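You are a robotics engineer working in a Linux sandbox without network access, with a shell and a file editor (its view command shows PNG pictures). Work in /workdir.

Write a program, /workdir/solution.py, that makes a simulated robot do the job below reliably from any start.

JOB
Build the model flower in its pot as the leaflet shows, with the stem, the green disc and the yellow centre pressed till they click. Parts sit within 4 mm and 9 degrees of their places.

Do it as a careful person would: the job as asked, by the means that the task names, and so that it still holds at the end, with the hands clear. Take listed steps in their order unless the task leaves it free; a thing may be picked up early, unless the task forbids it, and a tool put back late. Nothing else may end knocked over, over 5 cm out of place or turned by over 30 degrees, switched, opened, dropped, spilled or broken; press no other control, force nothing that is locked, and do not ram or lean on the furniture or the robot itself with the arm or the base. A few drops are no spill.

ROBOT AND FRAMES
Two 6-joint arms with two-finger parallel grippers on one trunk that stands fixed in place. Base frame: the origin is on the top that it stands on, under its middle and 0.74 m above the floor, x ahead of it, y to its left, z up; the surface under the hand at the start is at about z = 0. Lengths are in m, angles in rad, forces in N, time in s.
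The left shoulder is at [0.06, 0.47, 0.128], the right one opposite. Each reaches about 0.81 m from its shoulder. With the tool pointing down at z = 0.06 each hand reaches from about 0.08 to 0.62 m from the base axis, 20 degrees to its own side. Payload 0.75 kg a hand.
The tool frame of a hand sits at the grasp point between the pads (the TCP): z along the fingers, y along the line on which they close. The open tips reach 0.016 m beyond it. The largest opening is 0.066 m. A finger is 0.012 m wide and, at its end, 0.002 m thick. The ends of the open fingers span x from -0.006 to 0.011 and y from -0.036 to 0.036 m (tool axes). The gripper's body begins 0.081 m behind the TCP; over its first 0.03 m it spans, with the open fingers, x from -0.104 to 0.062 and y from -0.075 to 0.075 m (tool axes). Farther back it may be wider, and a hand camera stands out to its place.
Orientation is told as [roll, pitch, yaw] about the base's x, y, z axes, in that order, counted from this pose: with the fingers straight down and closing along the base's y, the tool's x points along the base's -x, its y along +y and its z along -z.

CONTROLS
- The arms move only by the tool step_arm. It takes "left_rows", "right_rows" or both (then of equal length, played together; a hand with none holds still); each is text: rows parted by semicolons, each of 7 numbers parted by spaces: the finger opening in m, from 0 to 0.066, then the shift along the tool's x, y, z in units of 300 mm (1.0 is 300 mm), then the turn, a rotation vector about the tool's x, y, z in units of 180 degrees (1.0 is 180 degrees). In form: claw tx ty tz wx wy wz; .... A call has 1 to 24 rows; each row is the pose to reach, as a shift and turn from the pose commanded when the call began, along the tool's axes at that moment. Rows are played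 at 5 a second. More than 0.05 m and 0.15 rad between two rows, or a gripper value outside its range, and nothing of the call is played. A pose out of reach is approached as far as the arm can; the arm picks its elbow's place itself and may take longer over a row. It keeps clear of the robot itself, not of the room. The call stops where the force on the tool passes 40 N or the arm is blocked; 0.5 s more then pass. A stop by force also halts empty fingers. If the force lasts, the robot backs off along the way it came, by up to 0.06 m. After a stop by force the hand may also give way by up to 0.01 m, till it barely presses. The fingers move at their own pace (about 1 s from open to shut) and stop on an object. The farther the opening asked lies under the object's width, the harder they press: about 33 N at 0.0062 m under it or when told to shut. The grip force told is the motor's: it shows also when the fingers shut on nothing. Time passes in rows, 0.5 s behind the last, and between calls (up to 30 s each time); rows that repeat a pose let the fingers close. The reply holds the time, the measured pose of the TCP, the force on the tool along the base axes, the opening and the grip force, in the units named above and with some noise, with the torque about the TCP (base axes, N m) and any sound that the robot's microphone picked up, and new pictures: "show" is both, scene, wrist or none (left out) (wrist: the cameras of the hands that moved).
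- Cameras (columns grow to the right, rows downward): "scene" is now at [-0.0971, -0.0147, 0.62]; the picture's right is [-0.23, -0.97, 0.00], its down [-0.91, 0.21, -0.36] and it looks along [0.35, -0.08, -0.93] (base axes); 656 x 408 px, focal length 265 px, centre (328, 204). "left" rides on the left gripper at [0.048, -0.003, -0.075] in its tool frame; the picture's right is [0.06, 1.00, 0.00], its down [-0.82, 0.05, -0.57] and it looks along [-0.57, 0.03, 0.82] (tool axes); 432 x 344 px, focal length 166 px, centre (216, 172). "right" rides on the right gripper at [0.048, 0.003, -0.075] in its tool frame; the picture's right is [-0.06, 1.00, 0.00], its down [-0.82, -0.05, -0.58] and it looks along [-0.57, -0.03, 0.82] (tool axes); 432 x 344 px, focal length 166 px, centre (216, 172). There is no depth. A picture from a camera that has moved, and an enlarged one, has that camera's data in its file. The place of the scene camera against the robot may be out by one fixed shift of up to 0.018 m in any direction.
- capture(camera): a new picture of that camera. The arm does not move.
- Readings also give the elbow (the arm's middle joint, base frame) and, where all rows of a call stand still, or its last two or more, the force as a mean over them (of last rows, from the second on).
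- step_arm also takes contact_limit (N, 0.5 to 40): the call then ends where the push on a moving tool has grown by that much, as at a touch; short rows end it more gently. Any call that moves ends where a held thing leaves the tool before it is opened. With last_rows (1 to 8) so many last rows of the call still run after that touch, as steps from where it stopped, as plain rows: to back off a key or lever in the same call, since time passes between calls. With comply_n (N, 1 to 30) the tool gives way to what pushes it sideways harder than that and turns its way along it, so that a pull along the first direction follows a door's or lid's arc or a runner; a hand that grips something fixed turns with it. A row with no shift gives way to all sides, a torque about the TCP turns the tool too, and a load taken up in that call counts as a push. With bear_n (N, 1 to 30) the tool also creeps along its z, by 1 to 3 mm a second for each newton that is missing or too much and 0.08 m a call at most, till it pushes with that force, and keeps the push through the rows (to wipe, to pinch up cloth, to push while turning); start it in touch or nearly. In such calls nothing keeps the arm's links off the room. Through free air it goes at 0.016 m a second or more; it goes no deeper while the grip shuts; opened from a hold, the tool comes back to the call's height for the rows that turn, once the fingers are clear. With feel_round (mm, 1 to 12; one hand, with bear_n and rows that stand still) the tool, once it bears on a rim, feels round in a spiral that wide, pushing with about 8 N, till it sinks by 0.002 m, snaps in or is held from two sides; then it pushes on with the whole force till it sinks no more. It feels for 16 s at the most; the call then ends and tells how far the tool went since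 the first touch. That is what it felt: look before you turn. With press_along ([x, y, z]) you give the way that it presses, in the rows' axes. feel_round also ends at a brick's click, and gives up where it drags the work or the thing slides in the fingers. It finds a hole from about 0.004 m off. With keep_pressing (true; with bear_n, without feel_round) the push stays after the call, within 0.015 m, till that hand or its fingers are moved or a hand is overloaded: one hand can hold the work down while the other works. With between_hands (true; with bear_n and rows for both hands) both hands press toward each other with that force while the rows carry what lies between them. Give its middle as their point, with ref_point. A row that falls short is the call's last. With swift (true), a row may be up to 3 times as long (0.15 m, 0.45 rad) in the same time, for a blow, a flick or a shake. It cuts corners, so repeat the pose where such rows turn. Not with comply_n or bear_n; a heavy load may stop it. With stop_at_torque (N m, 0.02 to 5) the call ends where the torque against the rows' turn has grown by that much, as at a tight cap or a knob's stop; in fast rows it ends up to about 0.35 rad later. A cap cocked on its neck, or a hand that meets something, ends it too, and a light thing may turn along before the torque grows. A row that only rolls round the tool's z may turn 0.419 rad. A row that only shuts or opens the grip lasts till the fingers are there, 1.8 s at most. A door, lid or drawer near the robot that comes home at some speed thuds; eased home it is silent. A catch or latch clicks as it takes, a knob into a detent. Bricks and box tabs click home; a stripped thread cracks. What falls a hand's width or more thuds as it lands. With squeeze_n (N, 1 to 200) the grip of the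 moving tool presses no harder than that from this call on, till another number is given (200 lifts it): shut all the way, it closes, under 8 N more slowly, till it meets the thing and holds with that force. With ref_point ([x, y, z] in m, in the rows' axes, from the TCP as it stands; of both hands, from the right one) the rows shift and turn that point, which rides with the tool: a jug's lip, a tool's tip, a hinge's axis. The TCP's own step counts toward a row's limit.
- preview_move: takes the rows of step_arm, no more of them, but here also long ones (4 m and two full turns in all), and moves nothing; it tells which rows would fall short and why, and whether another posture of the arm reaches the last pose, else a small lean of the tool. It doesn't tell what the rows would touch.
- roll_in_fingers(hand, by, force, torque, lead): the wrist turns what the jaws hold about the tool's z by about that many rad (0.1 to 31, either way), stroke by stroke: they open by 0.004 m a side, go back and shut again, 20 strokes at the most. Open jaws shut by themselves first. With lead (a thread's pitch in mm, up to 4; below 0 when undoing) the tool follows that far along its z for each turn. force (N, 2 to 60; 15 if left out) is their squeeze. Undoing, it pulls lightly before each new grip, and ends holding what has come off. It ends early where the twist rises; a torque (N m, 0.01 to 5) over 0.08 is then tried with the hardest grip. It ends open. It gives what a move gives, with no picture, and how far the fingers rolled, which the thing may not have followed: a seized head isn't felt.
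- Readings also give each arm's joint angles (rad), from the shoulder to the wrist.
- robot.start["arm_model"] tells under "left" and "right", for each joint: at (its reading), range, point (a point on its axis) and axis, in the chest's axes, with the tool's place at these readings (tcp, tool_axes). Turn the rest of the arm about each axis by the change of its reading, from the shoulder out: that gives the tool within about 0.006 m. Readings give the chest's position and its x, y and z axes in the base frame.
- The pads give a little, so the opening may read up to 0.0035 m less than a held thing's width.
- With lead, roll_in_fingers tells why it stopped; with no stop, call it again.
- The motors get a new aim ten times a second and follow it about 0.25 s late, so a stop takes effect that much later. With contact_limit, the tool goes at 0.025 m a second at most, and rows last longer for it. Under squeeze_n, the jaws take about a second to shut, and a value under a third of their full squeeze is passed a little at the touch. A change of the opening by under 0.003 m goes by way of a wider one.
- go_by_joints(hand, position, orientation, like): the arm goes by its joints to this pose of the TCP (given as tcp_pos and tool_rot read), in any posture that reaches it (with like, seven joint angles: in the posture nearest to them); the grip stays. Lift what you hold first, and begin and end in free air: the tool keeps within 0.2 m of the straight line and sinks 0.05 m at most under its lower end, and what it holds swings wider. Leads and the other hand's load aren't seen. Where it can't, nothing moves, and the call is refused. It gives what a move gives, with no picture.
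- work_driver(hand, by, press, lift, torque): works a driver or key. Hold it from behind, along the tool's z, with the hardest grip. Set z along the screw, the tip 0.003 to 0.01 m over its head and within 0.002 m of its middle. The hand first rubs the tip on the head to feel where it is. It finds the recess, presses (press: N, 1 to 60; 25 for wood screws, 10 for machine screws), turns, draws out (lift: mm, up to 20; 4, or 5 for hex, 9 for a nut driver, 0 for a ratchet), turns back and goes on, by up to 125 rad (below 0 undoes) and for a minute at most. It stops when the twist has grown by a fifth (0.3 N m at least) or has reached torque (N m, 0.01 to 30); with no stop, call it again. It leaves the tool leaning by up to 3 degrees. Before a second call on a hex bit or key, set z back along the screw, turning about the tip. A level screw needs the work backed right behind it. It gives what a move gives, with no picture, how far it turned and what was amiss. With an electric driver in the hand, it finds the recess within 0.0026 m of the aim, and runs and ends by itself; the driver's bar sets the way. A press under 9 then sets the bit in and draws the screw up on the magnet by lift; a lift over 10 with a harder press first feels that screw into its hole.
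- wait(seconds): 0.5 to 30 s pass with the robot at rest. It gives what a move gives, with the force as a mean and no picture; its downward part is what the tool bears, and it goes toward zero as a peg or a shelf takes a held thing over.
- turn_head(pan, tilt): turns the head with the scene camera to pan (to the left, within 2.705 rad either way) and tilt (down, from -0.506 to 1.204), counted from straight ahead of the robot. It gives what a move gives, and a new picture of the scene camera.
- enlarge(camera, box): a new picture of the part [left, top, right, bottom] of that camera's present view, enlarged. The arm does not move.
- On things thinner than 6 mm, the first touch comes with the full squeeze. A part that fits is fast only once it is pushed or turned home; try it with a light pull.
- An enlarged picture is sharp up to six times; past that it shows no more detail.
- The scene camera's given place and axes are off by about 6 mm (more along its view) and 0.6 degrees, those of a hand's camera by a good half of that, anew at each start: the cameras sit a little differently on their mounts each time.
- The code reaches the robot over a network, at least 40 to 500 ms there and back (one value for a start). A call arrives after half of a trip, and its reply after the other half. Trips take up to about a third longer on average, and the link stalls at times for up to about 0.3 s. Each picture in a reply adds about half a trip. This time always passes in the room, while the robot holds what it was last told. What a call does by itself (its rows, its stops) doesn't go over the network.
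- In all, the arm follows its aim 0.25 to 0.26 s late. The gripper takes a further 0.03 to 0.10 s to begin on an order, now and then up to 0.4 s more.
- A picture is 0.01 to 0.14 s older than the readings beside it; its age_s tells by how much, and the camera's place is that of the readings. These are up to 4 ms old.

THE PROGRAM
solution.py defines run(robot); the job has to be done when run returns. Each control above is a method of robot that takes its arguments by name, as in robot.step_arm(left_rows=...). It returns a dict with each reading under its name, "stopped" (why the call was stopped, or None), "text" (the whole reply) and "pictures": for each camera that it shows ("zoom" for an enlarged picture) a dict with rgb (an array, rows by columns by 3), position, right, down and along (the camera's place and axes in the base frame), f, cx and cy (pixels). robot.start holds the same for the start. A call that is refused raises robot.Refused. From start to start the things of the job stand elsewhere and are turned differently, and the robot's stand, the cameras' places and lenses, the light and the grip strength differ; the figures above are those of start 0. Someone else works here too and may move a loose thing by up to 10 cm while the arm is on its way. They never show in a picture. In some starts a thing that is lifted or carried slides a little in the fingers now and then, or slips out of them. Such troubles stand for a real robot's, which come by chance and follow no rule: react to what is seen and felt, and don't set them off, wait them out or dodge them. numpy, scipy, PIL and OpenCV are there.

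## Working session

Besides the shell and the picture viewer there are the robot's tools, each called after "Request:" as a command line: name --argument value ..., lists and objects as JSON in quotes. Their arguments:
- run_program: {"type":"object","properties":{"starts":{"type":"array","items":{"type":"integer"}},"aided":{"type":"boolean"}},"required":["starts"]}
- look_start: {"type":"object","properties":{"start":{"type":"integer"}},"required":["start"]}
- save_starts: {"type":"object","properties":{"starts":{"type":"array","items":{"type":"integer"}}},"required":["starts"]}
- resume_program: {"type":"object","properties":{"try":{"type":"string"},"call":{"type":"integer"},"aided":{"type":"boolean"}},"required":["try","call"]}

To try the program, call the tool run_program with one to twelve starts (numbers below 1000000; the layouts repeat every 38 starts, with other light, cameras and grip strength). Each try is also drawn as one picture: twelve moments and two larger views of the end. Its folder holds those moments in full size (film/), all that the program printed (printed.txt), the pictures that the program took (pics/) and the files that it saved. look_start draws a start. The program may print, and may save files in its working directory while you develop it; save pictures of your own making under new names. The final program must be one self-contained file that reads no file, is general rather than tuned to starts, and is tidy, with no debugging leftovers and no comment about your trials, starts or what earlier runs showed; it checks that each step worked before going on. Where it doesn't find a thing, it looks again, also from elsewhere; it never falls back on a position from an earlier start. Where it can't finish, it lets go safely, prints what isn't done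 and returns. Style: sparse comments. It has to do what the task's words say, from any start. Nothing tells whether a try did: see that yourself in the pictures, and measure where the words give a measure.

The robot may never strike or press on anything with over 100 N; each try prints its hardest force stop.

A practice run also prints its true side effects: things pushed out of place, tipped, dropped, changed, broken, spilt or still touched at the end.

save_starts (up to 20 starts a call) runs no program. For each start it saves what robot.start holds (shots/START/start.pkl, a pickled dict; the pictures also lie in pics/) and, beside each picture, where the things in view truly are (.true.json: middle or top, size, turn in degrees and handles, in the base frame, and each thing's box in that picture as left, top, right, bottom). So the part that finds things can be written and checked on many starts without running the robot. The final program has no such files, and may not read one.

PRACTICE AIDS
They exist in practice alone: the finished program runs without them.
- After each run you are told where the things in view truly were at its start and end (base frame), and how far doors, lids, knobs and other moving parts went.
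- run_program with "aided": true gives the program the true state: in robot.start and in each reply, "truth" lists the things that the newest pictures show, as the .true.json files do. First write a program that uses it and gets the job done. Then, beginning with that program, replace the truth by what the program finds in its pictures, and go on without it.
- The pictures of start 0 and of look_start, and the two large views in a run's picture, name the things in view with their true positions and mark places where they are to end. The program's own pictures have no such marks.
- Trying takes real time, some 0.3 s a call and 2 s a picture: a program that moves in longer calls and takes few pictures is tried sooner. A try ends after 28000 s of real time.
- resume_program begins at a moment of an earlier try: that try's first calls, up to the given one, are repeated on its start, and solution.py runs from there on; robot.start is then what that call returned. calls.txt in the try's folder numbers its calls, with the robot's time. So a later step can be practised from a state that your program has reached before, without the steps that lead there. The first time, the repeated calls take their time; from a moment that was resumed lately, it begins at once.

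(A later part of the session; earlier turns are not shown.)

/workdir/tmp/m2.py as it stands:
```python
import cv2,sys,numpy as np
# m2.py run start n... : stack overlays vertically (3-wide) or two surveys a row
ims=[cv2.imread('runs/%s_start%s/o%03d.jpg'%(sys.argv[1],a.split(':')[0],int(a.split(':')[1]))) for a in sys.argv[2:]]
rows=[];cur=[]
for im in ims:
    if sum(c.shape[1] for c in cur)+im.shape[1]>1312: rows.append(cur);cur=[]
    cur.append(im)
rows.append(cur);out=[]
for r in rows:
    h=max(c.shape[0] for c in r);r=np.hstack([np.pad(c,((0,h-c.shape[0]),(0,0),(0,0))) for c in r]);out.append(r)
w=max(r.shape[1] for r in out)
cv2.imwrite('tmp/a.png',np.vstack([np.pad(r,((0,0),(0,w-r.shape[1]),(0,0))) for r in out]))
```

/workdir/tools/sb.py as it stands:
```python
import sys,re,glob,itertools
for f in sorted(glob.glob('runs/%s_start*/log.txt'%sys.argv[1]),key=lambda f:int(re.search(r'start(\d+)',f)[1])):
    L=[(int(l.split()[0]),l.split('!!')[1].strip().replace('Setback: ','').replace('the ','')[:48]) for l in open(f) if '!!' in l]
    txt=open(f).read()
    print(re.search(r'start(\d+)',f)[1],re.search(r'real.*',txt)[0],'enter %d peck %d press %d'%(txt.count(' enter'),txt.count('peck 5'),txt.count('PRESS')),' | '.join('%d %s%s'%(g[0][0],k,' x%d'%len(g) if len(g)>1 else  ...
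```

Request:
run_program --starts '[3089,3080,3086,3098,3078,3079,3082,3085,3090,3092]' --aided true

```text
start 3089: the program ran to its end; ended at 1150 s after 801 calls; force stops 0; side effects: none; picture: runs/041_start3089/film.png
truly, at the start (base frame, m): weighted flower pot middle [0.342, -0.033, 0.033], turned -174.0 degrees; model petal middle [0.292, 0.221, 0.009], turned 134.0 degrees; model petal middle [0.312, 0.367, 0.003], turned 104.0 degrees; model petal middle [0.405, 0.031, 0.007], turned -160.0 degrees; model petal middle [0.084, 0.044, 0.003], turned 68.0 degrees; model petal middle [0.332, -0.174, 0.006], turned 67.0 degrees; model petal middle [0.402, -0.336, 0.017], turned -131.0 degrees; model petal middle [0.245, -0.285, 0.011], turned 14.0 degrees; model petal middle [0.222, -0.206, 0.012], turned 91.0 degrees; model leaf middle [0.199, 0.27, 0.008], turned -61.0 degrees; model leaf middle [0.376, -0.508, 0.005], turned -24.0 degrees; model stem middle [0.39, 0.115, 0.075], turned -90.0 degrees; slotted blossom disc middle [0.504, -0.346, 0.019], turned 52.0 degrees; yellow flower centre middle [0.22, 0.009, 0.011], turned -178.0 degrees; stem parts board middle [0.33, 0.175, 0.012], turned -90.0 degrees; blossom parts board middle [0.352, -0.294, 0.012], turned -90.0 degrees
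truly, at the end (base frame, m): weighted flower pot middle [0.341, -0.033, 0.033], turned -174.0 degrees; model petal middle [0.347, -0.084, 0.2], turned -84.0 degrees; model petal middle [0.382, -0.065, 0.2], turned -39.0 degrees; model petal middle [0.29, -0.039, 0.2], turned -174.0 degrees; model petal middle [0.301, -0.001, 0.2], turned 141.0 degrees; model petal middle [0.392, -0.027, 0.2], turned 6.0 degrees; model petal middle [0.309, -0.073, 0.2], turned -129.0 degrees; model petal middle [0.374, 0.007, 0.2], turned 51.0 degrees; model petal middle [0.336, 0.018, 0.2], turned 96.0 degrees; model leaf middle [0.404, -0.027, 0.091], turned 6.0 degrees; model leaf middle [0.279, -0.039, 0.091], turned -174.0 degrees; model stem middle [0.341, -0.033, 0.117], turned -85.0 degrees; slotted blossom disc middle [0.341, -0.033, 0.19], turned 96.0 degrees; yellow flower centre middle [0.341, -0.033, 0.211], turned -111.0 degrees; blossom parts board middle [0.352, -0.294, 0.012], turned -90.0 degrees; stem parts board middle [0.33, 0.175, 0.012], turned -90.0 degrees
 1148 !! The flower is built.

start 3080: the program ran to its end; ended at 1263 s after 730 calls; force stops 0; side effects: none; picture: runs/041_start3080/film.png
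truly, at the start (base frame, m): weighted flower pot middle [0.342, -0.041, 0.033], turned 8.0 degrees; model petal middle [0.335, 0.131, 0.009], turned 97.0 degrees; model petal middle [0.294, 0.357, 0.003], turned 41.0 degrees; model petal middle [0.102, 0.19, 0.003], turned -56.0 degrees; model petal middle [0.114, 0.034, 0.003], turned -14.0 degrees; model petal middle [0.289, -0.326, 0.009], turned 96.0 degrees; model petal middle [0.461, -0.447, 0.003], turned -39.0 degrees; model petal middle [0.434, -0.228, 0.009], turned 81.0 degrees; model petal middle [0.233, -0.064, 0.003], turned 5.0 degrees; model leaf middle [0.349, 0.286, 0.009], turned 5.0 degrees; model leaf middle [0.392, -0.312, 0.011], turned -166.0 degrees; model stem middle [0.39, 0.115, 0.075], turned -90.0 degrees; slotted blossom disc middle [0.093, -0.154, 0.019], turned -134.0 degrees; yellow flower centre middle [0.528, 0.2, 0.011], turned 51.0 degrees; blossom parts board middle [0.33, -0.295, 0.012], turned -90.0 degrees; stem parts board middle [0.33, 0.175, 0.012], turned -90.0 degrees
truly, at the end (base frame, m): weighted flower pot middle [0.342, -0.041, 0.033], turned 8.0 degrees; model petal middle [0.3, -0.01, 0.2], turned 144.0 degrees; model petal middle [0.349, -0.092, 0.2], turned -81.0 degrees; model petal middle [0.291, -0.049, 0.2], turned -171.0 degrees; model petal middle [0.311, -0.082, 0.2], turned -126.0 degrees; model petal middle [0.372, 0.001, 0.2], turned 54.0 degrees; model petal middle [0.333, 0.01, 0.2], turned 99.0 degrees; model petal middle [0.393, -0.033, 0.2], turned 9.0 degrees; model petal middle [0.384, -0.071, 0.2], turned -36.0 degrees; model leaf middle [0.28, -0.049, 0.091], turned -172.0 degrees; model leaf middle [0.404, -0.032, 0.091], turned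 8.0 degrees; model stem middle [0.342, -0.041, 0.117], turned -84.0 degrees; slotted blossom disc middle [0.342, -0.041, 0.19], turned -171.0 degrees; yellow flower centre middle [0.342, -0.041, 0.211], turned 29.0 degrees; blossom parts board middle [0.33, -0.295, 0.012], turned -90.0 degrees; stem parts board middle [0.33, 0.175, 0.012], turned -90.0 degrees
 1259 !! The flower is built.

start 3086: the program ran to its end; ended at 1126 s after 854 calls; force stops 0; side effects: none; picture: runs/041_start3086/film.png
truly, at the start (base frame, m): weighted flower pot middle [0.393, 0.053, 0.033], turned 165.0 degrees; model petal middle [0.296, 0.303, 0.016], turned -171.0 degrees; model petal middle [0.399, 0.291, 0.009], turned -88.0 degrees; model petal middle [0.324, 0.154, 0.007], turned -152.0 degrees; model petal middle [0.272, 0.042, 0.003], turned 90.0 degrees; model petal middle [0.083, -0.121, 0.003], turned -49.0 degrees; model petal middle [0.175, -0.344, 0.003], turned 54.0 degrees; model petal middle [0.312, -0.206, 0.016], turned 155.0 degrees; model petal middle [0.235, -0.041, 0.003], turned -58.0 degrees; model leaf middle [0.447, 0.391, 0.008], turned 20.0 degrees; model leaf middle [0.405, -0.338, 0.008], turned 42.0 degrees; model stem middle [0.39, 0.215, 0.075], turned -90.0 degrees; slotted blossom disc middle [0.402, -0.126, 0.025], turned 42.0 degrees; yellow flower centre middle [0.338, 0.463, 0.011], turned 152.0 degrees; blossom parts board middle [0.345, -0.22, 0.012], turned -88.0 degrees; stem parts board middle [0.33, 0.275, 0.012], turned -90.0 degrees
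truly, at the end (base frame, m): weighted flower pot middle [0.393, 0.053, 0.033], turned 165.0 degrees; model petal middle [0.437, 0.079, 0.2], turned 31.0 degrees; model petal middle [0.367, 0.098, 0.2], turned 121.0 degrees; model petal middle [0.38, 0.003, 0.2], turned -104.0 degrees; model petal middle [0.443, 0.04, 0.2], turned -14.0 degrees; model petal middle [0.349, 0.027, 0.2], turned -149.0 degrees; model petal middle [0.405, 0.103, 0.2], turned 76.0 degrees; model petal middle [0.343, 0.066, 0.2], turned 166.0 degrees; model petal middle [0.419, 0.009, 0.2], turned -59.0 degrees; model leaf middle [0.453, 0.038, 0.091], turned -15.0 degrees; model leaf middle [0.332, 0.069, 0.091], turned 165.0 degrees; model stem middle [0.393, 0.053, 0.117], turned 75.0 degrees; slotted blossom disc middle [0.393, 0.053, 0.19], turned 76.0 degrees; yellow flower centre middle [0.393, 0.053, 0.211], turned -101.0 degrees; stem parts board middle [0.33, 0.276, 0.012], turned -90.0 degrees; blossom parts board middle [0.345, -0.22, 0.012], turned -88.0 degrees
 1124 !! The flower is built.

start 3098: the program ran to its end; ended at 1106 s after 754 calls; force stops 0; side effects: none; picture: runs/041_start3098/film.png
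truly, at the start (base frame, m): weighted flower pot middle [0.392, -0.016, 0.033], turned 179.0 degrees; model petal middle [0.244, 0.301, 0.006], turned 137.0 degrees; model petal middle [0.302, 0.216, 0.009], turned 73.0 degrees; model petal middle [0.175, 0.246, 0.003], turned 86.0 degrees; model petal middle [0.221, 0.054, 0.005], turned 1.0 degrees; model petal middle [0.513, -0.339, 0.003], turned 164.0 degrees; model petal middle [0.28, -0.291, 0.009], turned 14.0 degrees; model petal middle [0.288, -0.04, 0.003], turned -118.0 degrees; model petal middle [0.305, -0.509, 0.003], turned -22.0 degrees; model leaf middle [0.579, 0.296, 0.005], turned -16.0 degrees; model leaf middle [0.242, -0.16, 0.01], turned -24.0 degrees; model stem middle [0.39, 0.115, 0.075], turned -90.0 degrees; slotted blossom disc middle [0.426, -0.196, 0.025], turned 34.0 degrees; yellow flower centre middle [0.434, 0.166, 0.017], turned -157.0 degrees; stem parts board middle [0.33, 0.175, 0.012], turned -90.0 degrees; blossom parts board middle [0.33, -0.295, 0.012], turned -90.0 degrees
truly, at the end (base frame, m): weighted flower pot middle [0.392, -0.016, 0.033], turned 180.0 degrees; model petal middle [0.392, -0.068, 0.2], turned -89.0 degrees; model petal middle [0.356, 0.02, 0.2], turned 136.0 degrees; model petal middle [0.444, -0.015, 0.2], turned 1.0 degrees; model petal middle [0.429, -0.052, 0.2], turned -45.0 degrees; model petal middle [0.356, -0.052, 0.2], turned -134.0 degrees; model petal middle [0.392, 0.036, 0.2], turned 91.0 degrees; model petal middle [0.341, -0.016, 0.2], turned -179.0 degrees; model petal middle [0.428, 0.021, 0.2], turned 46.0 degrees; model leaf middle [0.455, -0.016, 0.091], turned 0.0 degrees; model leaf middle [0.33, -0.016, 0.091],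 turned 180.0 degrees; model stem middle [0.392, -0.016, 0.117], turned -1.0 degrees; slotted blossom disc middle [0.392, -0.016, 0.19], turned 91.0 degrees; yellow flower centre middle [0.392, -0.016, 0.211], turned -92.0 degrees; blossom parts board middle [0.33, -0.295, 0.012], turned -90.0 degrees; stem parts board middle [0.33, 0.175, 0.012], turned -90.0 degrees
 1104 !! The flower is built.

start 3078: the program ran to its end; ended at 1005 s after 738 calls; force stops 0; side effects: none; picture: runs/041_start3078/film.png
truly, at the start (base frame, m): weighted flower pot middle [0.384, 0.051, 0.033], turned 91.0 degrees; model petal middle [0.114, 0.305, 0.003], turned 97.0 degrees; model petal middle [0.292, 0.205, 0.009], turned 88.0 degrees; model petal middle [0.402, 0.281, 0.009], turned 5.0 degrees; model petal middle [0.226, 0.09, 0.003], turned 177.0 degrees; model petal middle [0.292, -0.217, 0.009], turned -20.0 degrees; model petal middle [0.103, -0.164, 0.003], turned -94.0 degrees; model petal middle [0.428, -0.327, 0.006], turned -93.0 degrees; model petal middle [0.292, -0.056, 0.003], turned 160.0 degrees; model leaf middle [0.113, 0.081, 0.005], turned -37.0 degrees; model leaf middle [0.402, -0.414, 0.005], turned -8.0 degrees; model stem middle [0.39, 0.215, 0.075], turned -90.0 degrees; slotted blossom disc middle [0.444, -0.14, 0.025], turned -56.0 degrees; yellow flower centre middle [0.187, 0.281, 0.013], turned 93.0 degrees; stem parts board middle [0.33, 0.275, 0.012], turned -90.0 degrees; blossom parts board middle [0.33, -0.195, 0.012], turned -90.0 degrees
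truly, at the end (base frame, m): weighted flower pot middle [0.384, 0.051, 0.033], turned 91.0 degrees; model petal middle [0.435, 0.051, 0.2], turned 0.0 degrees; model petal middle [0.383, 0.103, 0.2], turned 90.0 degrees; model petal middle [0.384, 0.0, 0.2], turned -90.0 degrees; model petal middle [0.332, 0.051, 0.2], turned -180.0 degrees; model petal middle [0.42, 0.088, 0.2], turned 45.0 degrees; model petal middle [0.42, 0.015, 0.2], turned -45.0 degrees; model petal middle [0.347, 0.015, 0.2], turned -135.0 degrees; model petal middle [0.347, 0.088, 0.2], turned 135.0 degrees; model leaf middle [0.383, 0.114, 0.091], turned 91.0 degrees; model leaf middle [0.385, -0.011, 0.091], turned -89.0 degrees; model stem middle [0.384, 0.051, 0.117], turned -89.0 degrees; slotted blossom disc middle [0.384, 0.051, 0.19], turned -90.0 degrees; yellow flower centre middle [0.384, 0.051, 0.211], turned -154.0 degrees; stem parts board middle [0.33, 0.275, 0.012], turned -90.0 degrees; blossom parts board middle [0.33, -0.195, 0.012], turned -90.0 degrees
 1004 !! The flower is built.

start 3079: the program ran to its end; ended at 1438 s after 794 calls; force stops 0; side effects: none; picture: runs/041_start3079/film.png
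truly, at the start (base frame, m): weighted flower pot middle [0.318, -0.042, 0.033], turned -85.0 degrees; model petal middle [0.309, 0.17, 0.009], turned 99.0 degrees; model petal middle [0.284, 0.069, 0.007], turned 60.0 degrees; model petal middle [0.304, 0.339, 0.003], turned -171.0 degrees; model petal middle [0.406, -0.085, 0.003], turned 82.0 degrees; model petal middle [0.333, -0.355, 0.021], turned 13.0 degrees; model petal middle [0.211, -0.422, 0.006], turned -118.0 degrees; model petal middle [0.216, -0.307, 0.016], turned -17.0 degrees; model petal middle [0.283, -0.459, 0.003], turned -83.0 degrees; model leaf middle [0.242, 0.184, 0.011], turned -55.0 degrees; model leaf middle [0.481, -0.367, 0.008], turned -28.0 degrees; model stem middle [0.391, 0.099, 0.075], turned -93.0 degrees; slotted blossom disc middle [0.416, -0.252, 0.025], turned 178.0 degrees; yellow flower centre middle [0.172, 0.335, 0.011], turned 46.0 degrees; stem parts board middle [0.334, 0.162, 0.012], turned -93.0 degrees; blossom parts board middle [0.318, -0.287, 0.012], turned -87.0 degrees
truly, at the end (base frame, m): weighted flower pot middle [0.317, -0.042, 0.033], turned -85.0 degrees; model petal middle [0.278, -0.009, 0.2], turned 140.0 degrees; model petal middle [0.322, -0.094, 0.2], turned -85.0 degrees; model petal middle [0.357, -0.075, 0.2], turned -40.0 degrees; model petal middle [0.266, -0.047, 0.2], turned -175.0 degrees; model petal middle [0.35, -0.002, 0.2], turned 50.0 degrees; model petal middle [0.313, 0.009, 0.2], turned 95.0 degrees; model petal middle [0.285, -0.082, 0.2], turned -130.0 degrees; model petal middle [0.369, -0.037, 0.2], turned 5.0 degrees; model leaf middle [0.323, -0.105, 0.091], turned -85.0 degrees; model leaf middle [0.312, 0.02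, 0.091], turned 95.0 degrees; model stem middle [0.317, -0.042, 0.117], turned -84.0 degrees; slotted blossom disc middle [0.317, -0.042, 0.19], turned -175.0 degrees; yellow flower centre middle [0.317, -0.042, 0.211], turned -162.0 degrees; blossom parts board middle [0.318, -0.287, 0.012], turned -87.0 degrees
 1434 !! The flower is built.

start 3082: the program ran to its end; ended at 1335 s after 851 calls; force stops 0; side effects: none; picture: runs/041_start3082/film.png
truly, at the start (base frame, m): weighted flower pot middle [0.208, 0.019, 0.033], turned -91.0 degrees; model petal middle [-0.055, 0.197, 0.003], turned 38.0 degrees; model petal middle [0.207, 0.366, 0.003], turned -148.0 degrees; model petal middle [0.118, 0.212, 0.019], turned -68.0 degrees; model petal middle [0.299, 0.128, 0.008], turned 67.0 degrees; model petal middle [0.149, -0.085, 0.003], turned -12.0 degrees; model petal middle [0.087, -0.046, 0.003], turned 93.0 degrees; model petal middle [0.013, -0.33, 0.003], turned -82.0 degrees; model petal middle [0.14, -0.228, 0.009], turned 77.0 degrees; model leaf middle [0.324, 0.25, 0.008], turned -14.0 degrees; model leaf middle [0.299, -0.111, 0.005], turned 1.0 degrees; model stem middle [0.24, 0.165, 0.075], turned -90.0 degrees; slotted blossom disc middle [0.217, -0.223, 0.025], turned -164.0 degrees; yellow flower centre middle [0.094, 0.063, 0.011], turned -83.0 degrees; model flower leaflet middle [0.449, -0.031, 0.133], turned -87.0 degrees; stem parts board middle [0.18, 0.225, 0.012], turned -90.0 degrees
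truly, at the end (base frame, m): weighted flower pot middle [0.208, 0.019, 0.033], turned -91.0 degrees; model petal middle [0.26, 0.018, 0.2], turned -1.0 degrees; model petal middle [0.17, -0.016, 0.2], turned -136.0 degrees; model petal middle [0.244, -0.018, 0.2], turned -46.0 degrees; model petal middle [0.156, 0.02, 0.2], turned 179.0 degrees; model petal middle [0.207, -0.033, 0.2], turned -91.0 degrees; model petal middle [0.245, 0.055, 0.2], turned 44.0 degrees; model petal middle [0.172, 0.056, 0.2], turned 134.0 degrees; model petal middle [0.209, 0.071, 0.2], turned 89.0 degrees; model leaf middle [0.209, 0.082, 0.091], turned 89.0 degrees; model leaf middle [0.207, -0.044, 0.091], turned -91.0 degrees; model stem middle [0.208, 0.019, 0.117], turned 90.0 degrees; slotted blossom disc middle [0.208, 0.019, 0.19], turned 179.0 degrees; yellow flower centre middle [0.208, 0.019, 0.211], turned -87.0 degrees; blossom parts board middle [0.18, -0.245, 0.012], turned -90.0 degrees; stem parts board middle [0.18, 0.225, 0.012], turned -90.0 degrees
truly, parts that move: door lever turns from 0 (shut) to 40 (open) degrees: -0 at the start, -0 to -0 on the way, -0 at the end
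 1332 !! The flower is built.

start 3085: the program ran to its end; ended at 1200 s after 743 calls; force stops 1, the hardest at 45 N; side effects: none; picture: runs/041_start3085/film.png
truly, at the start (base frame, m): weighted flower pot middle [0.288, -0.042, 0.033], turned -107.0 degrees; model petal middle [0.361, 0.259, 0.009], turned -25.0 degrees; model petal middle [0.226, 0.263, 0.009], turned -4.0 degrees; model petal middle [0.282, 0.139, 0.009], turned 12.0 degrees; model petal middle [0.201, 0.069, 0.009], turned 7.0 degrees; model petal middle [0.411, -0.116, 0.003], turned 155.0 degrees; model petal middle [0.129, -0.19, 0.003], turned 34.0 degrees; model petal middle [0.362, -0.287, 0.009], turned 45.0 degrees; model petal middle [0.295, -0.378, 0.009], turned -39.0 degrees; model leaf middle [0.337, 0.368, 0.005], turned -177.0 degrees; model leaf middle [0.446, -0.505, 0.005], turned -69.0 degrees; model stem middle [0.35, 0.106, 0.075], turned -90.0 degrees; slotted blossom disc middle [0.422, -0.195, 0.025], turned -99.0 degrees; yellow flower centre middle [0.405, 0.174, 0.017], turned 64.0 degrees; stem parts board middle [0.29, 0.166, 0.012], turned -90.0 degrees; blossom parts board middle [0.33, -0.295, 0.012], turned -90.0 degrees
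truly, at the end (base frame, m): weighted flower pot middle [0.288, -0.042, 0.033], turned -107.0 degrees; model petal middle [0.312, -0.088, 0.2], turned -62.0 degrees; model petal middle [0.272, -0.091, 0.2], turned -107.0 degrees; model petal middle [0.265, 0.004, 0.2], turned 118.0 degrees; model petal middle [0.304, 0.007, 0.2], turned 73.0 degrees; model petal middle [0.242, -0.066, 0.2], turned -152.0 degrees; model petal middle [0.334, -0.018, 0.2], turned 28.0 degrees; model petal middle [0.239, -0.027, 0.2], turned 162.0 degrees; model petal middle [0.337, -0.058, 0.2], turned -17.0 degrees; model leaf middle [0.269, -0.102, 0.091], turned -107.0 degrees; model leaf middle [0.307, 0.018, 0.091], turned 73.0 degrees; model stem middle [0.288, -0.042, 0.117], turned -108.0 degrees; slotted blossom disc middle [0.288, -0.042, 0.19], turned -107.0 degrees; yellow flower centre middle [0.288, -0.042, 0.211], turned -12.0 degrees; blossom parts board middle [0.33, -0.295, 0.012], turned -90.0 degrees
 1197 !! The flower is built.

start 3090: the program ran to its end; ended at 950 s after 716 calls; force stops 0; side effects: none; picture: runs/041_start3090/film.png
truly, at the start (base frame, m): weighted flower pot middle [0.311, -0.042, 0.033], turned -96.0 degrees; model petal middle [0.392, 0.299, 0.006], turned 121.0 degrees; model petal middle [0.419, -0.021, 0.003], turned -56.0 degrees; model petal middle [0.237, 0.25, 0.016], turned -9.0 degrees; model petal middle [0.296, 0.051, 0.008], turned 28.0 degrees; model petal middle [0.292, -0.458, 0.003], turned 116.0 degrees; model petal middle [0.381, -0.322, 0.009], turned 26.0 degrees; model petal middle [0.148, -0.268, 0.003], turned -41.0 degrees; model petal middle [0.097, -0.091, 0.003], turned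 38.0 degrees; model leaf middle [0.261, 0.335, 0.005], turned -45.0 degrees; model leaf middle [0.456, -0.378, 0.008], turned 110.0 degrees; model stem middle [0.39, 0.115, 0.075], turned -90.0 degrees; slotted blossom disc middle [0.356, -0.155, 0.019], turned -115.0 degrees; yellow flower centre middle [0.439, 0.199, 0.017], turned -63.0 degrees; stem parts board middle [0.33, 0.175, 0.012], turned -90.0 degrees; blossom parts board middle [0.336, -0.283, 0.012], turned -91.0 degrees
truly, at the end (base frame, m): weighted flower pot middle [0.311, -0.042, 0.033], turned -96.0 degrees; model petal middle [0.305, -0.093, 0.2], turned -96.0 degrees; model petal middle [0.271, -0.075, 0.2], turned -141.0 degrees; model petal middle [0.344, -0.082, 0.2], turned -51.0 degrees; model petal middle [0.279, -0.002, 0.2], turned 129.0 degrees; model petal middle [0.316, 0.009, 0.2], turned 84.0 degrees; model petal middle [0.26, -0.037, 0.2], turned 174.0 degrees; model petal middle [0.351, -0.01, 0.2], turned 39.0 degrees; model petal middle [0.362, -0.047, 0.2], turned -6.0 degrees; model leaf middle [0.317, 0.02, 0.091], turned 84.0 degrees; model leaf middle [0.305, -0.105, 0.091], turned -96.0 degrees; model stem middle [0.311, -0.042, 0.117], turned -95.0 degrees; slotted blossom disc middle [0.311, -0.042, 0.19], turned 174.0 degrees; yellow flower centre middle [0.311, -0.042, 0.211], turned -129.0 degrees; blossom parts board middle [0.336, -0.283, 0.012], turned -91.0 degrees
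  949 !! The flower is built.

start 3092: the program ran to its end; ended at 1229 s after 831 calls; force stops 0; side effects: none; picture: runs/041_start3092/film.png
truly, at the start (base frame, m): weighted flower pot middle [0.323, -0.033, 0.033], turned 49.0 degrees; model petal middle [0.245, 0.296, 0.009], turned 118.0 degrees; model petal middle [0.358, 0.303, 0.009], turned 8.0 degrees; model petal middle [0.126, 0.283, 0.003], turned -69.0 degrees; model petal middle [0.159, 0.11, 0.008], turned 95.0 degrees; model petal middle [0.122, -0.272, 0.003], turned 82.0 degrees; model petal middle [0.398, -0.179, 0.007], turned -128.0 degrees; model petal middle [0.196, -0.432, 0.003], turned 106.0 degrees; model petal middle [0.389, -0.262, 0.01], turned 18.0 degrees; model leaf middle [0.262, 0.401, 0.005], turned -107.0 degrees; model leaf middle [0.39, -0.327, 0.008], turned 146.0 degrees; model stem middle [0.34, 0.165, 0.075], turned -90.0 degrees; slotted blossom disc middle [0.298, -0.177, 0.025], turned 28.0 degrees; yellow flower centre middle [0.267, 0.216, 0.017], turned -84.0 degrees; model flower leaflet middle [0.555, -0.049, 0.133], turned -89.0 degrees; stem parts board middle [0.28, 0.225, 0.012], turned -90.0 degrees
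truly, at the end (base frame, m): weighted flower pot middle [0.323, -0.033, 0.033], turned 49.0 degrees; model petal middle [0.326, -0.085, 0.2], turned -86.0 degrees; model petal middle [0.362, -0.067, 0.2], turned -41.0 degrees; model petal middle [0.285, 0.001, 0.2], turned 139.0 degrees; model petal middle [0.32, 0.018, 0.2], turned 94.0 degrees; model petal middle [0.357, 0.006, 0.2], turned 49.0 degrees; model petal middle [0.29, -0.073, 0.2], turned -131.0 degrees; model petal middle [0.272, -0.037, 0.2], turned -176.0 degrees; model petal middle [0.375, -0.03, 0.2], turned 4.0 degrees; model leaf middle [0.364, 0.014, 0.091], turned 49.0 degrees; model leaf middle [0.282, -0.081, 0.091], turned -131.0 degrees; model stem middle [0.323, -0.033, 0.117], turned 53.0 degrees; slotted blossom disc middle [0.323, -0.033, 0.19], turned 49.0 degrees; yellow flower centre middle [0.323, -0.033, 0.211], turned 21.0 degrees; blossom parts board middle [0.281, -0.245, 0.012], turned -90.0 degrees; stem parts board middle [0.28, 0.225, 0.012], turned -90.0 degrees
 1227 !! The flower is built.
```

```bash
cd /workdir && cp -r src src_041 && python3 tools/sb.py 041
```

```text
3078 real 855 cpu 110 enter 13 peck 13 press 1 1004 The flower is built.
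3079 real 1083 cpu 118 enter 13 peck 13 press 1 1434 The flower is built.
3080 real 1005 cpu 114 enter 13 peck 14 press 1 1259 The flower is built.
3082 real 1055 cpu 121 enter 13 peck 15 press 0 536 left hand cannot get at petal. | 1159 petal is not where it was. | 1332 The flower is built.
3085 real 974 cpu 113 enter 13 peck 13 press 1 979 right arm stopped in row 7 (right hand): force o | 1197 The flower is built.
3086 real 959 cpu 111 enter 13 peck 14 press 0 1124 The flower is built.
3089 real 975 cpu 115 enter 13 peck 15 press 0 1148 The flower is built.
3090 real 814 cpu 104 enter 13 peck 13 press 0 949 The flower is built.
3092 real 1004 cpu 122 enter 13 peck 13 press 2 1227 The flower is built.
3098 real 929 cpu 104 enter 13 peck 14 press 0 1104 The flower is built.
```

```bash
cd /workdir && python3 tools/lg.py 041 3085 940 1010 | cut -c1-300
```

```text
pe2(-0.6,-0.5,1.0) w#126(-0.2,-0.3,0.5) sits#127(0.6,-0.5,1.1;-2,7,-0)T 
957 #128 b11 l2 pot(290,-43;73) pin#129 petal(272,-359,17;0,20,-39).89 <pick r:r9:-20- ins r:r9:-20-> aim#131(0,-1.4,-21.2).90 STOPr45 g15.2 !! the right arm stopped in row 7 (right hand): the force on the tool passed its limit at 45 N (the readings a 
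987 #132 b11 l2 pot(290,-43;73) pin#133 petal(272,-359,17;0,20,-39).90 <pick r:b26:-26+ rest r:r9:-30+ ins r:r9:-30+>
```

```bash
cd /workdir && cat src/e_arm.py src/f_plan.py
```

```text
# ---------------------------------------------------------------- one arm

class Trouble(Exception):
    pass


TIP = np.array([3, 0, 16]) * MM
FULL_OPEN = 0.066
STIFFNESS = np.array([300, 330, 600, 200, 400, 200])


def sag_and_play(hand, q):
    """How far each joint's command must lead it: against gravity, and against friction."""
    T, wrist = chain(hand, q)
    out = np.array([np.cos(q[0]), np.sin(q[0]), 0])
    load = 53 * (wrist - shoulder(hand)) @ out + 15 * (T[:3, 3] - wrist) @ out - 3
    return np.array([0, -load - 1, -6.5, 0, -1, 0]) * MM, np.array([2, 8.3 + 0.53 * abs(load), 7.3, 2.3, 4, 2]) * MM


class Arm:
    def __init__(self, robot, hand, heard):
        self.robot, self.hand, self.heard = robot, hand, heard
        picture = robot.start['pictures'][hand]
        self.command = read_pose(robot.start, hand)
        self.offset, self.twist, self.bias = np.zeros(3), np.eye(3), np.zeros((2, 6))
        self.zero, self.unsure = np.zeros(6), np.diag((np.array([1, 1, 1, 2, 2, 2]) * DEG) ** 2)
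        self.tool = Node(shape=PALM)
        self.eye = Node(inv(self.command) @ camera_pose(picture), self.tool)
        self.lens = View(picture, self.eye)
        self.fingers = [Node(parent=self.tool, shape=FINGERS[s]) for s in (1, -1)]
        self.links = [Node(shape=UPPER_LINK), Node(shape=FORE_LINK)]
        self.base = [Node(pose(p=shoulder(hand) * [1, 1, 0]), shape=shape) for shape in (PLATE, TURRET)]
        self.claw, self.held, self.hold, self.way_out = FULL_OPEN, None, None, None
        self.note(robot.start)

    @property
    def body(self):
        return [self.tool] + self.fingers + self.links

    @property
    def load(self):
        return [self.held] if self.held else []

    def link_poses(self, q):
        R = rot(EZ * q[0]) @ rot(EY * q[1])
        upper = pose(R, shoulder(self.hand))
        return upper, upper @ pose(rot(EY * q[2]), (CRANK, 0, UPPER))

    def ghost(self, q, opening):
        """The arm's shapes at other joint angles."""
        T = fk(self.hand, q)
        poses = T, T @ shift(y=opening / 2), T @ shift(y=-opening / 2), *self.link_poses(q)
        return [Node(at, shape=node.shape) for at, node in zip(poses, self.body)]

    def note(self, reply):
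        self.angles = list(reply[self.hand + '_joint angles'])
        self.q = read_joints(reply, self.hand) + self.zero
        self.read = fk(self.hand, self.q)
        self.opening = reply[self.hand + '_opening']
        self.tool.T = pose(self.twist @ self.read[:3, :3], self.read[:3, 3] + self.offset)
        for finger, s in zip(self.fingers, (1, -1)):
            finger.T = shift(y=s * self.opening / 2)
        for link, T in zip(self.links, self.link_poses(self.q)):
            link.T = T

    def adopt(self):
        """Keep the difference between the tool as seen and as read."""
        self.offset = self.tool.T[:3, 3] - self.read[:3, 3]
        self.twist = self.tool.T[:3, :3] @ self.read[:3, :3].T

    def spread(self):
        """The covariance of the tool's true pose about its reading."""
        J = jacobian(self.hand, self.q)
        return J @ self.unsure @ J.T + np.diag(np.repeat([2 * MM, 0.6 * DEG], 3) ** 2)

    def trust(self):
        """That covariance as a prior's weights."""
        return np.linalg.inv(np.linalg.cholesky(self.spread())) @ np.kron(np.eye(2), self.read[:3, :3])

    def learn(self):
        """Put the difference down to the joints' zeros, so that it also serves in other postures."""
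        J, weight = jacobian(self.hand, self.q), np.linalg.inv(self.spread())
        error = np.r_[self.offset, rotvec(self.twist)]
        gain = self.unsure @ J.T @ weight / max(error @ weight @ error / 20, 1.2)
        self.unsure = self.unsure - gain @ J @ self.unsure + np.eye(6) * (0.03 * DEG) ** 2
        self.zero, self.q = self.zero + gain @ error, self.q + gain @ error
        self.read = fk(self.hand, self.q)
        self.adopt()

    def forget(self):
        self.tool.T, self.bias = self.read.copy(), 0.7 * self.bias
        self.adopt()

    def send(self, poses):
        poses = list(poses)
        while poses:
            rows, last, start = [], self.command, inv(self.command)
            while poses and len(rows) < 21:
                share = 1 / max(max(np.divide(gap(last, poses[0]), (0.048, 0.145))), 1)
                last = poses.pop(0) if share == 1 else blend(last, poses[0], share)
                D = start @ last
                rows.append(' '.join('%.6f' % v for v in (self.claw, *D[:3, 3] / 0.3, *rotvec(D) / np.pi)))
            reply = self.robot.step_arm(**{self.hand + '_rows': '; '.join(rows)})
            self.command = last
            self.heard(reply)
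            if reply['stopped'] or 'out of reach' in reply['text']:
                self.resync()
                raise Trouble('the %s arm %s' % (self.hand, reply['stopped'] or 'fell short'))

    def resync(self):
        """After a stop the commanded pose is unknown, so give an absolute one."""
        for share in (1, 0):
            self.command = fk(self.hand, self.q - self.zero + share * sag_and_play(self.hand, self.q)[0])
            angles = Rotation.from_matrix(self.command[:3, :3] @ DOWN).as_euler('xyz')
            with contextlib.suppress(self.robot.Refused):
                return self.heard(self.robot.go_by_joints(hand=self.hand, position=self.command[:3, 3].tolist(),
                                                          orientation=angles.tolist(), like=self.angles))

    def follow(self, path, dwell=1):
        """Lead the joints along a path, then leave the command where friction holds them; gives their last ways."""
        poses, last, way = [], self.q, np.zeros(6)
        for q in path:
            sag, play = sag_and_play(self.hand, q) + self.bias
            way = np.clip(way + (q - last) / 0.0008, -1, 1)
            poses.append(fk(self.hand, q - self.zero + sag + way * play))
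            last = q
        self.send(poses + poses[-1:] * dwell + [fk(self.hand, q - self.zero + sag)])
        return way

    def travel(self, stops):
        self.follow([q for a, b in zip([self.q] + stops, stops) for q in between(self.hand, a, b, 0.04, 0.135)])

    def line(self, T, step):
        goal = pose(self.twist.T @ T[:3, :3], T[:3, 3] - self.offset)
        n = int(max(np.divide(gap(self.read, goal), (step, 0.1)))) + 1
        path = [ik(self.hand, blend(self.read, goal, (i + 1) / n), 0.002) for i in range(n)]
        if any(q is None for q in path) or np.abs(np.diff([self.q] + path, axis=0)).max() > 0.7:
            raise Trouble('the %s arm cannot reach' % self.hand)
        return path

    def glide(self, T, step=0.015, within=None):
        """Straight to a true tool pose; with within, learn from the miss and correct it unless something blocks."""
        for _ in range(3):
            path = self.line(T, step)
            way = self.follow(path)
            miss = gap(self.tool.T, T)[0]
            if within is None or miss > 3.5 * MM:
                break
            self.bias += 0.17 * np.array([abs(way), way]) * np.clip(path[-1] - self.q, -0.008, 0.008)
            if miss < within:
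                break

    def push(self, T, force):
        """Go to T, bear straight down from there with this force and ease off again."""
        path = self.line(T, 1.2 * MM)
        J = jacobian(self.hand, path[-1])
        lead = -force * (J[2] + np.cross(J[3:].T, T[:3, :3] @ TIP)[:, 2]) / STIFFNESS
        self.follow(path + [path[-1] + lead * s for s in np.linspace(0, 1, int(force / 2) + 2)], 2)

    def grip(self, claw):
        self.claw = float(np.clip(claw, 0, FULL_OPEN))
        self.send([self.command])

    def look(self, point, radius):
        return zoom(self.robot, self.hand, self.lens, point, radius)

    def overview(self):
        return View(self.robot.capture(camera=self.hand)['pictures'][self.hand], self.eye, self.lens)

    def snapshot(self, point, radius):
        """A picture and the fingers in it, which stay behind when the arm moves on."""
        view, tool = self.look(point, radius), Node(self.tool.T)
        view.eye = Node(self.eye.T, tool)
        return view, [Node(finger.T, tool, finger.shape) for finger in self.fingers]

    def calibrate(self):
        """Place the hand's camera by where it sees the fingertips."""
        sights = []
        for claw in (0.02, FULL_OPEN):
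            self.grip(claw)
            view = self.overview()
            sights += [Sight(view, Node(finger.T, self.tool, TIPS[s]), [Node(finger.T, self.tool, KNUCKLES[s])])
                       for finger, s in zip(self.fingers, (1, -1))]
        self.eye.T[:3, 3] = 0.048, -0.003 * SIDE[self.hand], -0.075
        fit(sights, {self.eye: slack(3, 0.4)}, (16, 12, 8, 5, 3, 3))


def between(hand, a, b, step, angle):
    """Even joint steps from a to b."""
    poses = [fk(hand, a + (b - a) * s) for s in np.linspace(0, 1, 6)]
    worst = np.max([gap(A, B) for A, B in zip(poses, poses[1:])], axis=0)
    n = int(max(*(5 * worst / (step, angle)), np.abs(b - a).max() / 0.25)) + 1
    return [a + (b - a) * (i + 1) / n for i in range(n)]


def zoom(robot, camera, lens, point, radius):
    """An enlarged picture of a ball in the world."""
    P = apply(inv(lens.eye.world), point)
    size = np.array([lens.w, lens.h])
    half = size / 2 * np.clip(2 * lens.f * radius * norm(P) / max(P[2], 0.02) ** 2 / lens.h, 1 / 6, 1)
    middle = np.clip(lens.pixels(P), half, size - half)
    frame = np.round(np.r_[middle - half, middle + half]).astype(int).tolist()
    return View(robot.enlarge(camera=camera, box=frame)['pictures']['zoom'], lens.eye, lens)


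# ---------------------------------------------------------------- keeping clear

class Cloud:
    """Surface points of the things that stand in the way."""

    def __init__(self, nodes, wall):
        P = np.vstack([apply(n.world, n.shape.dots) for n in nodes])
        self.P, self.wall = P[P[:, 2] > 0.5 * MM], wall
        self.square = (self.P ** 2).sum(1)

    def near(self, T, shape, reach):
        middle = apply(T, shape.middle)
        P = self.P[self.square - 2 * (self.P @ middle) < (shape.radius + reach) ** 2 - middle @ middle]
        P = (P - T[:3, 3]) @ T[:3, :3]
        return P[np.all((P > shape.low - reach) & (P < shape.high + reach), 1)]

    def room(self, T, shape, flare=0.0, reach=0.03):
        """The shape's distance from points, table and wall; flare asks for more behind the fingertips."""
        x, _, z = apply(T, shape.points).T
        room = min((z - flare * (TIP[2] - shape.points[:, 2])).min(), self.wall - 0.025 - x.max())
        P = self.near(T, shape, reach)
        if len(P):
            room = min(room, (shape.distance(P) - flare * (TIP[2] - P[:, 2])).min())
        return min(room, reach)


@functools.cache
def swept(side, travel):
    """What a finger passes through as it closes by travel (mm)."""
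    return Shape([np.vstack([piece / MM, piece / MM - side * travel * EY]) for piece in FINGERS[side].pieces])


class Space:
    """The free room of one arm."""

    def __init__(self, arm, nodes, wall):
        self.arm, self.hand = arm, arm.hand
        own, other = (Node(pose(p=shoulder(h) * [1, 1, 0]), shape=BASE_FENCE) for h in (self.hand, OTHER[self.hand]))
        self.things = Cloud(nodes + [other, Node(shape=MAST_FENCE)], wall)
        self.with_base = Cloud(nodes + [own, other, Node(shape=MAST_FENCE)], wall)

    def hand_room(self, T, opening, closed=1.0, load=None):
        room = self.with_base.room(T, PALM, 0.065)
        for s in (1, -1):
            finger = swept(s, round(max(opening - closed, 0) / 2 / MM))
            room = min(room, self.with_base.room(T @ shift(y=s * opening / 2), finger, 0.03))
        if load:
            room = min(room, self.with_base.room(T @ load.T, load.shape))
        return room

    def arm_room(self, q):
        upper, fore = self.arm.link_poses(q)
        own = UPPER_LINK.distance(apply(inv(upper) @ fk(self.hand, q), PALM.dots)).min()
        return min(own, self.things.room(upper, UPPER_LINK), self.things.room(fore, FORE_LINK))

    def room(self, q):
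        arm = self.arm
        return min(self.hand_room(fk(self.hand, q), max(arm.opening, arm.claw), load=arm.held), self.arm_room(q))

    def route(self, goal, rng, wanted=0.02):
        """Joint stops that lead to the goal through free air."""
        start = self.arm.q
        ends = [(fk(self.hand, q), self.room(q) - 0.002) for q in (start, goal)]

        def free(q):
            T = fk(self.hand, q)
            need = min([wanted] + [room + 6 * wanted * np.dot(gap(T, end), (1, 0.1)) for end, room in ends])
            return self.room(q) > need

        def clear(a, b):
            path = between(self.hand, a, b, 0.015, 0.1)
            return all(free(q) for k in (0, 2, 1, 3) for q in path[k::4])

        def raised(q):
            T = fk(self.hand, q)
            home = unit((shoulder(self.hand) - T[:3, 3]) * [1, 1, 0])
            ways = [EZ * up + home * back for up, back in ((0.05, 0), (0.12, 0), (0.11, 0.1), (0.2, 0), (0.2, 0.13))]
            ways += [EZ * 0.06 + rot(EZ * a * DEG) @ home * 0.06 for a in range(0, 360, 60)]
            found = (ik(self.hand, pose(p=way) @ T) for way in ways)
            return [r for r in found if r is not None and np.abs(r - q).max() < 2]

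        def length(stops):
            return sum(norm((b - a) * [3, 3, 2, 1, 1, 0.7]) for a, b in zip([start] + stops, stops))

        if clear(start, goal):
            return [goal]
        firsts = [[]] + [[q] for q in raised(start) if clear(start, q)]
        lasts = [[goal]] + [[q, goal] for q in raised(goal) if clear(q, goal)]
        for first, last in sorted(itertools.product(firsts, lasts), key=lambda p: length(p[0] + p[1]))[1:]:
            if clear(([start] + first)[-1], last[0]):
                return first + last
        for _ in range(300):
            first, last = firsts[rng.integers(len(firsts))], lasts[rng.integers(len(lasts))]
            a, b = ([start] + first)[-1], last[0]
            via = a + (b - a) * rng.uniform(0, 1, 6) + rng.normal([0, -0.3, 0, 0, 0, 0], 0.25)
            via = np.clip(via, Q_LOW + 0.1, Q_HIGH - 0.1)
            if free(via):
                out, on = clear(a, via), clear(via, b)
                if out and on:
                    return first + [via] + last
                firsts += [first + [via]] * out
                lasts += [[via] + last] * on
        if wanted > 0.015:
            return self.route(goal, rng, wanted / 2)
        raise Trouble('no free way for the %s arm' % self.hand)

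    def lookouts(self, marks, blockers, elevation, distances, avoid, whim):
        """Joint angles, best first, from which the hand's camera sees the marks across the directions to avoid."""
        arm, focus = self.arm, marks.mean(0)
        options = []
        for a, rise, distance in itertools.product(np.arange(0, 360, 20) * DEG, (0, -10, 12, 25), distances):
            e = (elevation + rise) * DEG
            out = np.array([np.cos(a) * np.cos(e), np.sin(a) * np.cos(e), np.sin(e)])
            right = np.array([-np.sin(a), np.cos(a), 0])
            C = pose(np.c_[right, np.cross(right, out), -out], focus + distance * out)
            cost = (12 * hidden(C[:3, 3], marks, blockers, MM).mean() + sum(3 * (out @ d) ** 2 for d in avoid)
                    + abs(rise) / 15 + 10 * distance + whim())
            for roll, dip in itertools.product((0, 50, -50, 100, -100, 180), (24, -5)):
                q = ik(self.hand, C @ turn(EZ, roll * DEG) @ turn(EX, -dip * DEG) @ inv(arm.eye.T), 0.08)
                if q is not None:
                    options.append((cost + 0.4 * norm(q - arm.q), q))
        return (q for _, q in sorted(options, key=lambda o: o[0]) if self.room(q) > 0.022)
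```

```bash
cd /workdir && grep -n "45 N" runs/041_start3085/printed.txt | cut -c1-600; awk '$2>965 && $2<990' runs/041_start3085/calls.txt | cut -c1-200 | head -30; head -3 runs/041_start3085/calls.txt | cut -c1-200; rm -f tmp/a.png; python3 tmp/m2.py 041 3085:131 3085:129
```

```text
608 968.7 s step_arm
609 969.0 s enlarge
610 973.3 s step_arm
611 973.6 s enlarge
612 975.8 s step_arm
613 976.0 s enlarge
614 978.2 s step_arm
615 979.2 s go_by_joints
616 981.8 s step_arm
617 986.9 s step_arm
618 987.2 s capture
619 987.9 s enlarge
620 988.3 s enlarge
621 988.7 s enlarge
622 989.6 s enlarge
1 1.3 s turn_head
2 2.4 s go_by_joints
3 7.1 s step_arm
```

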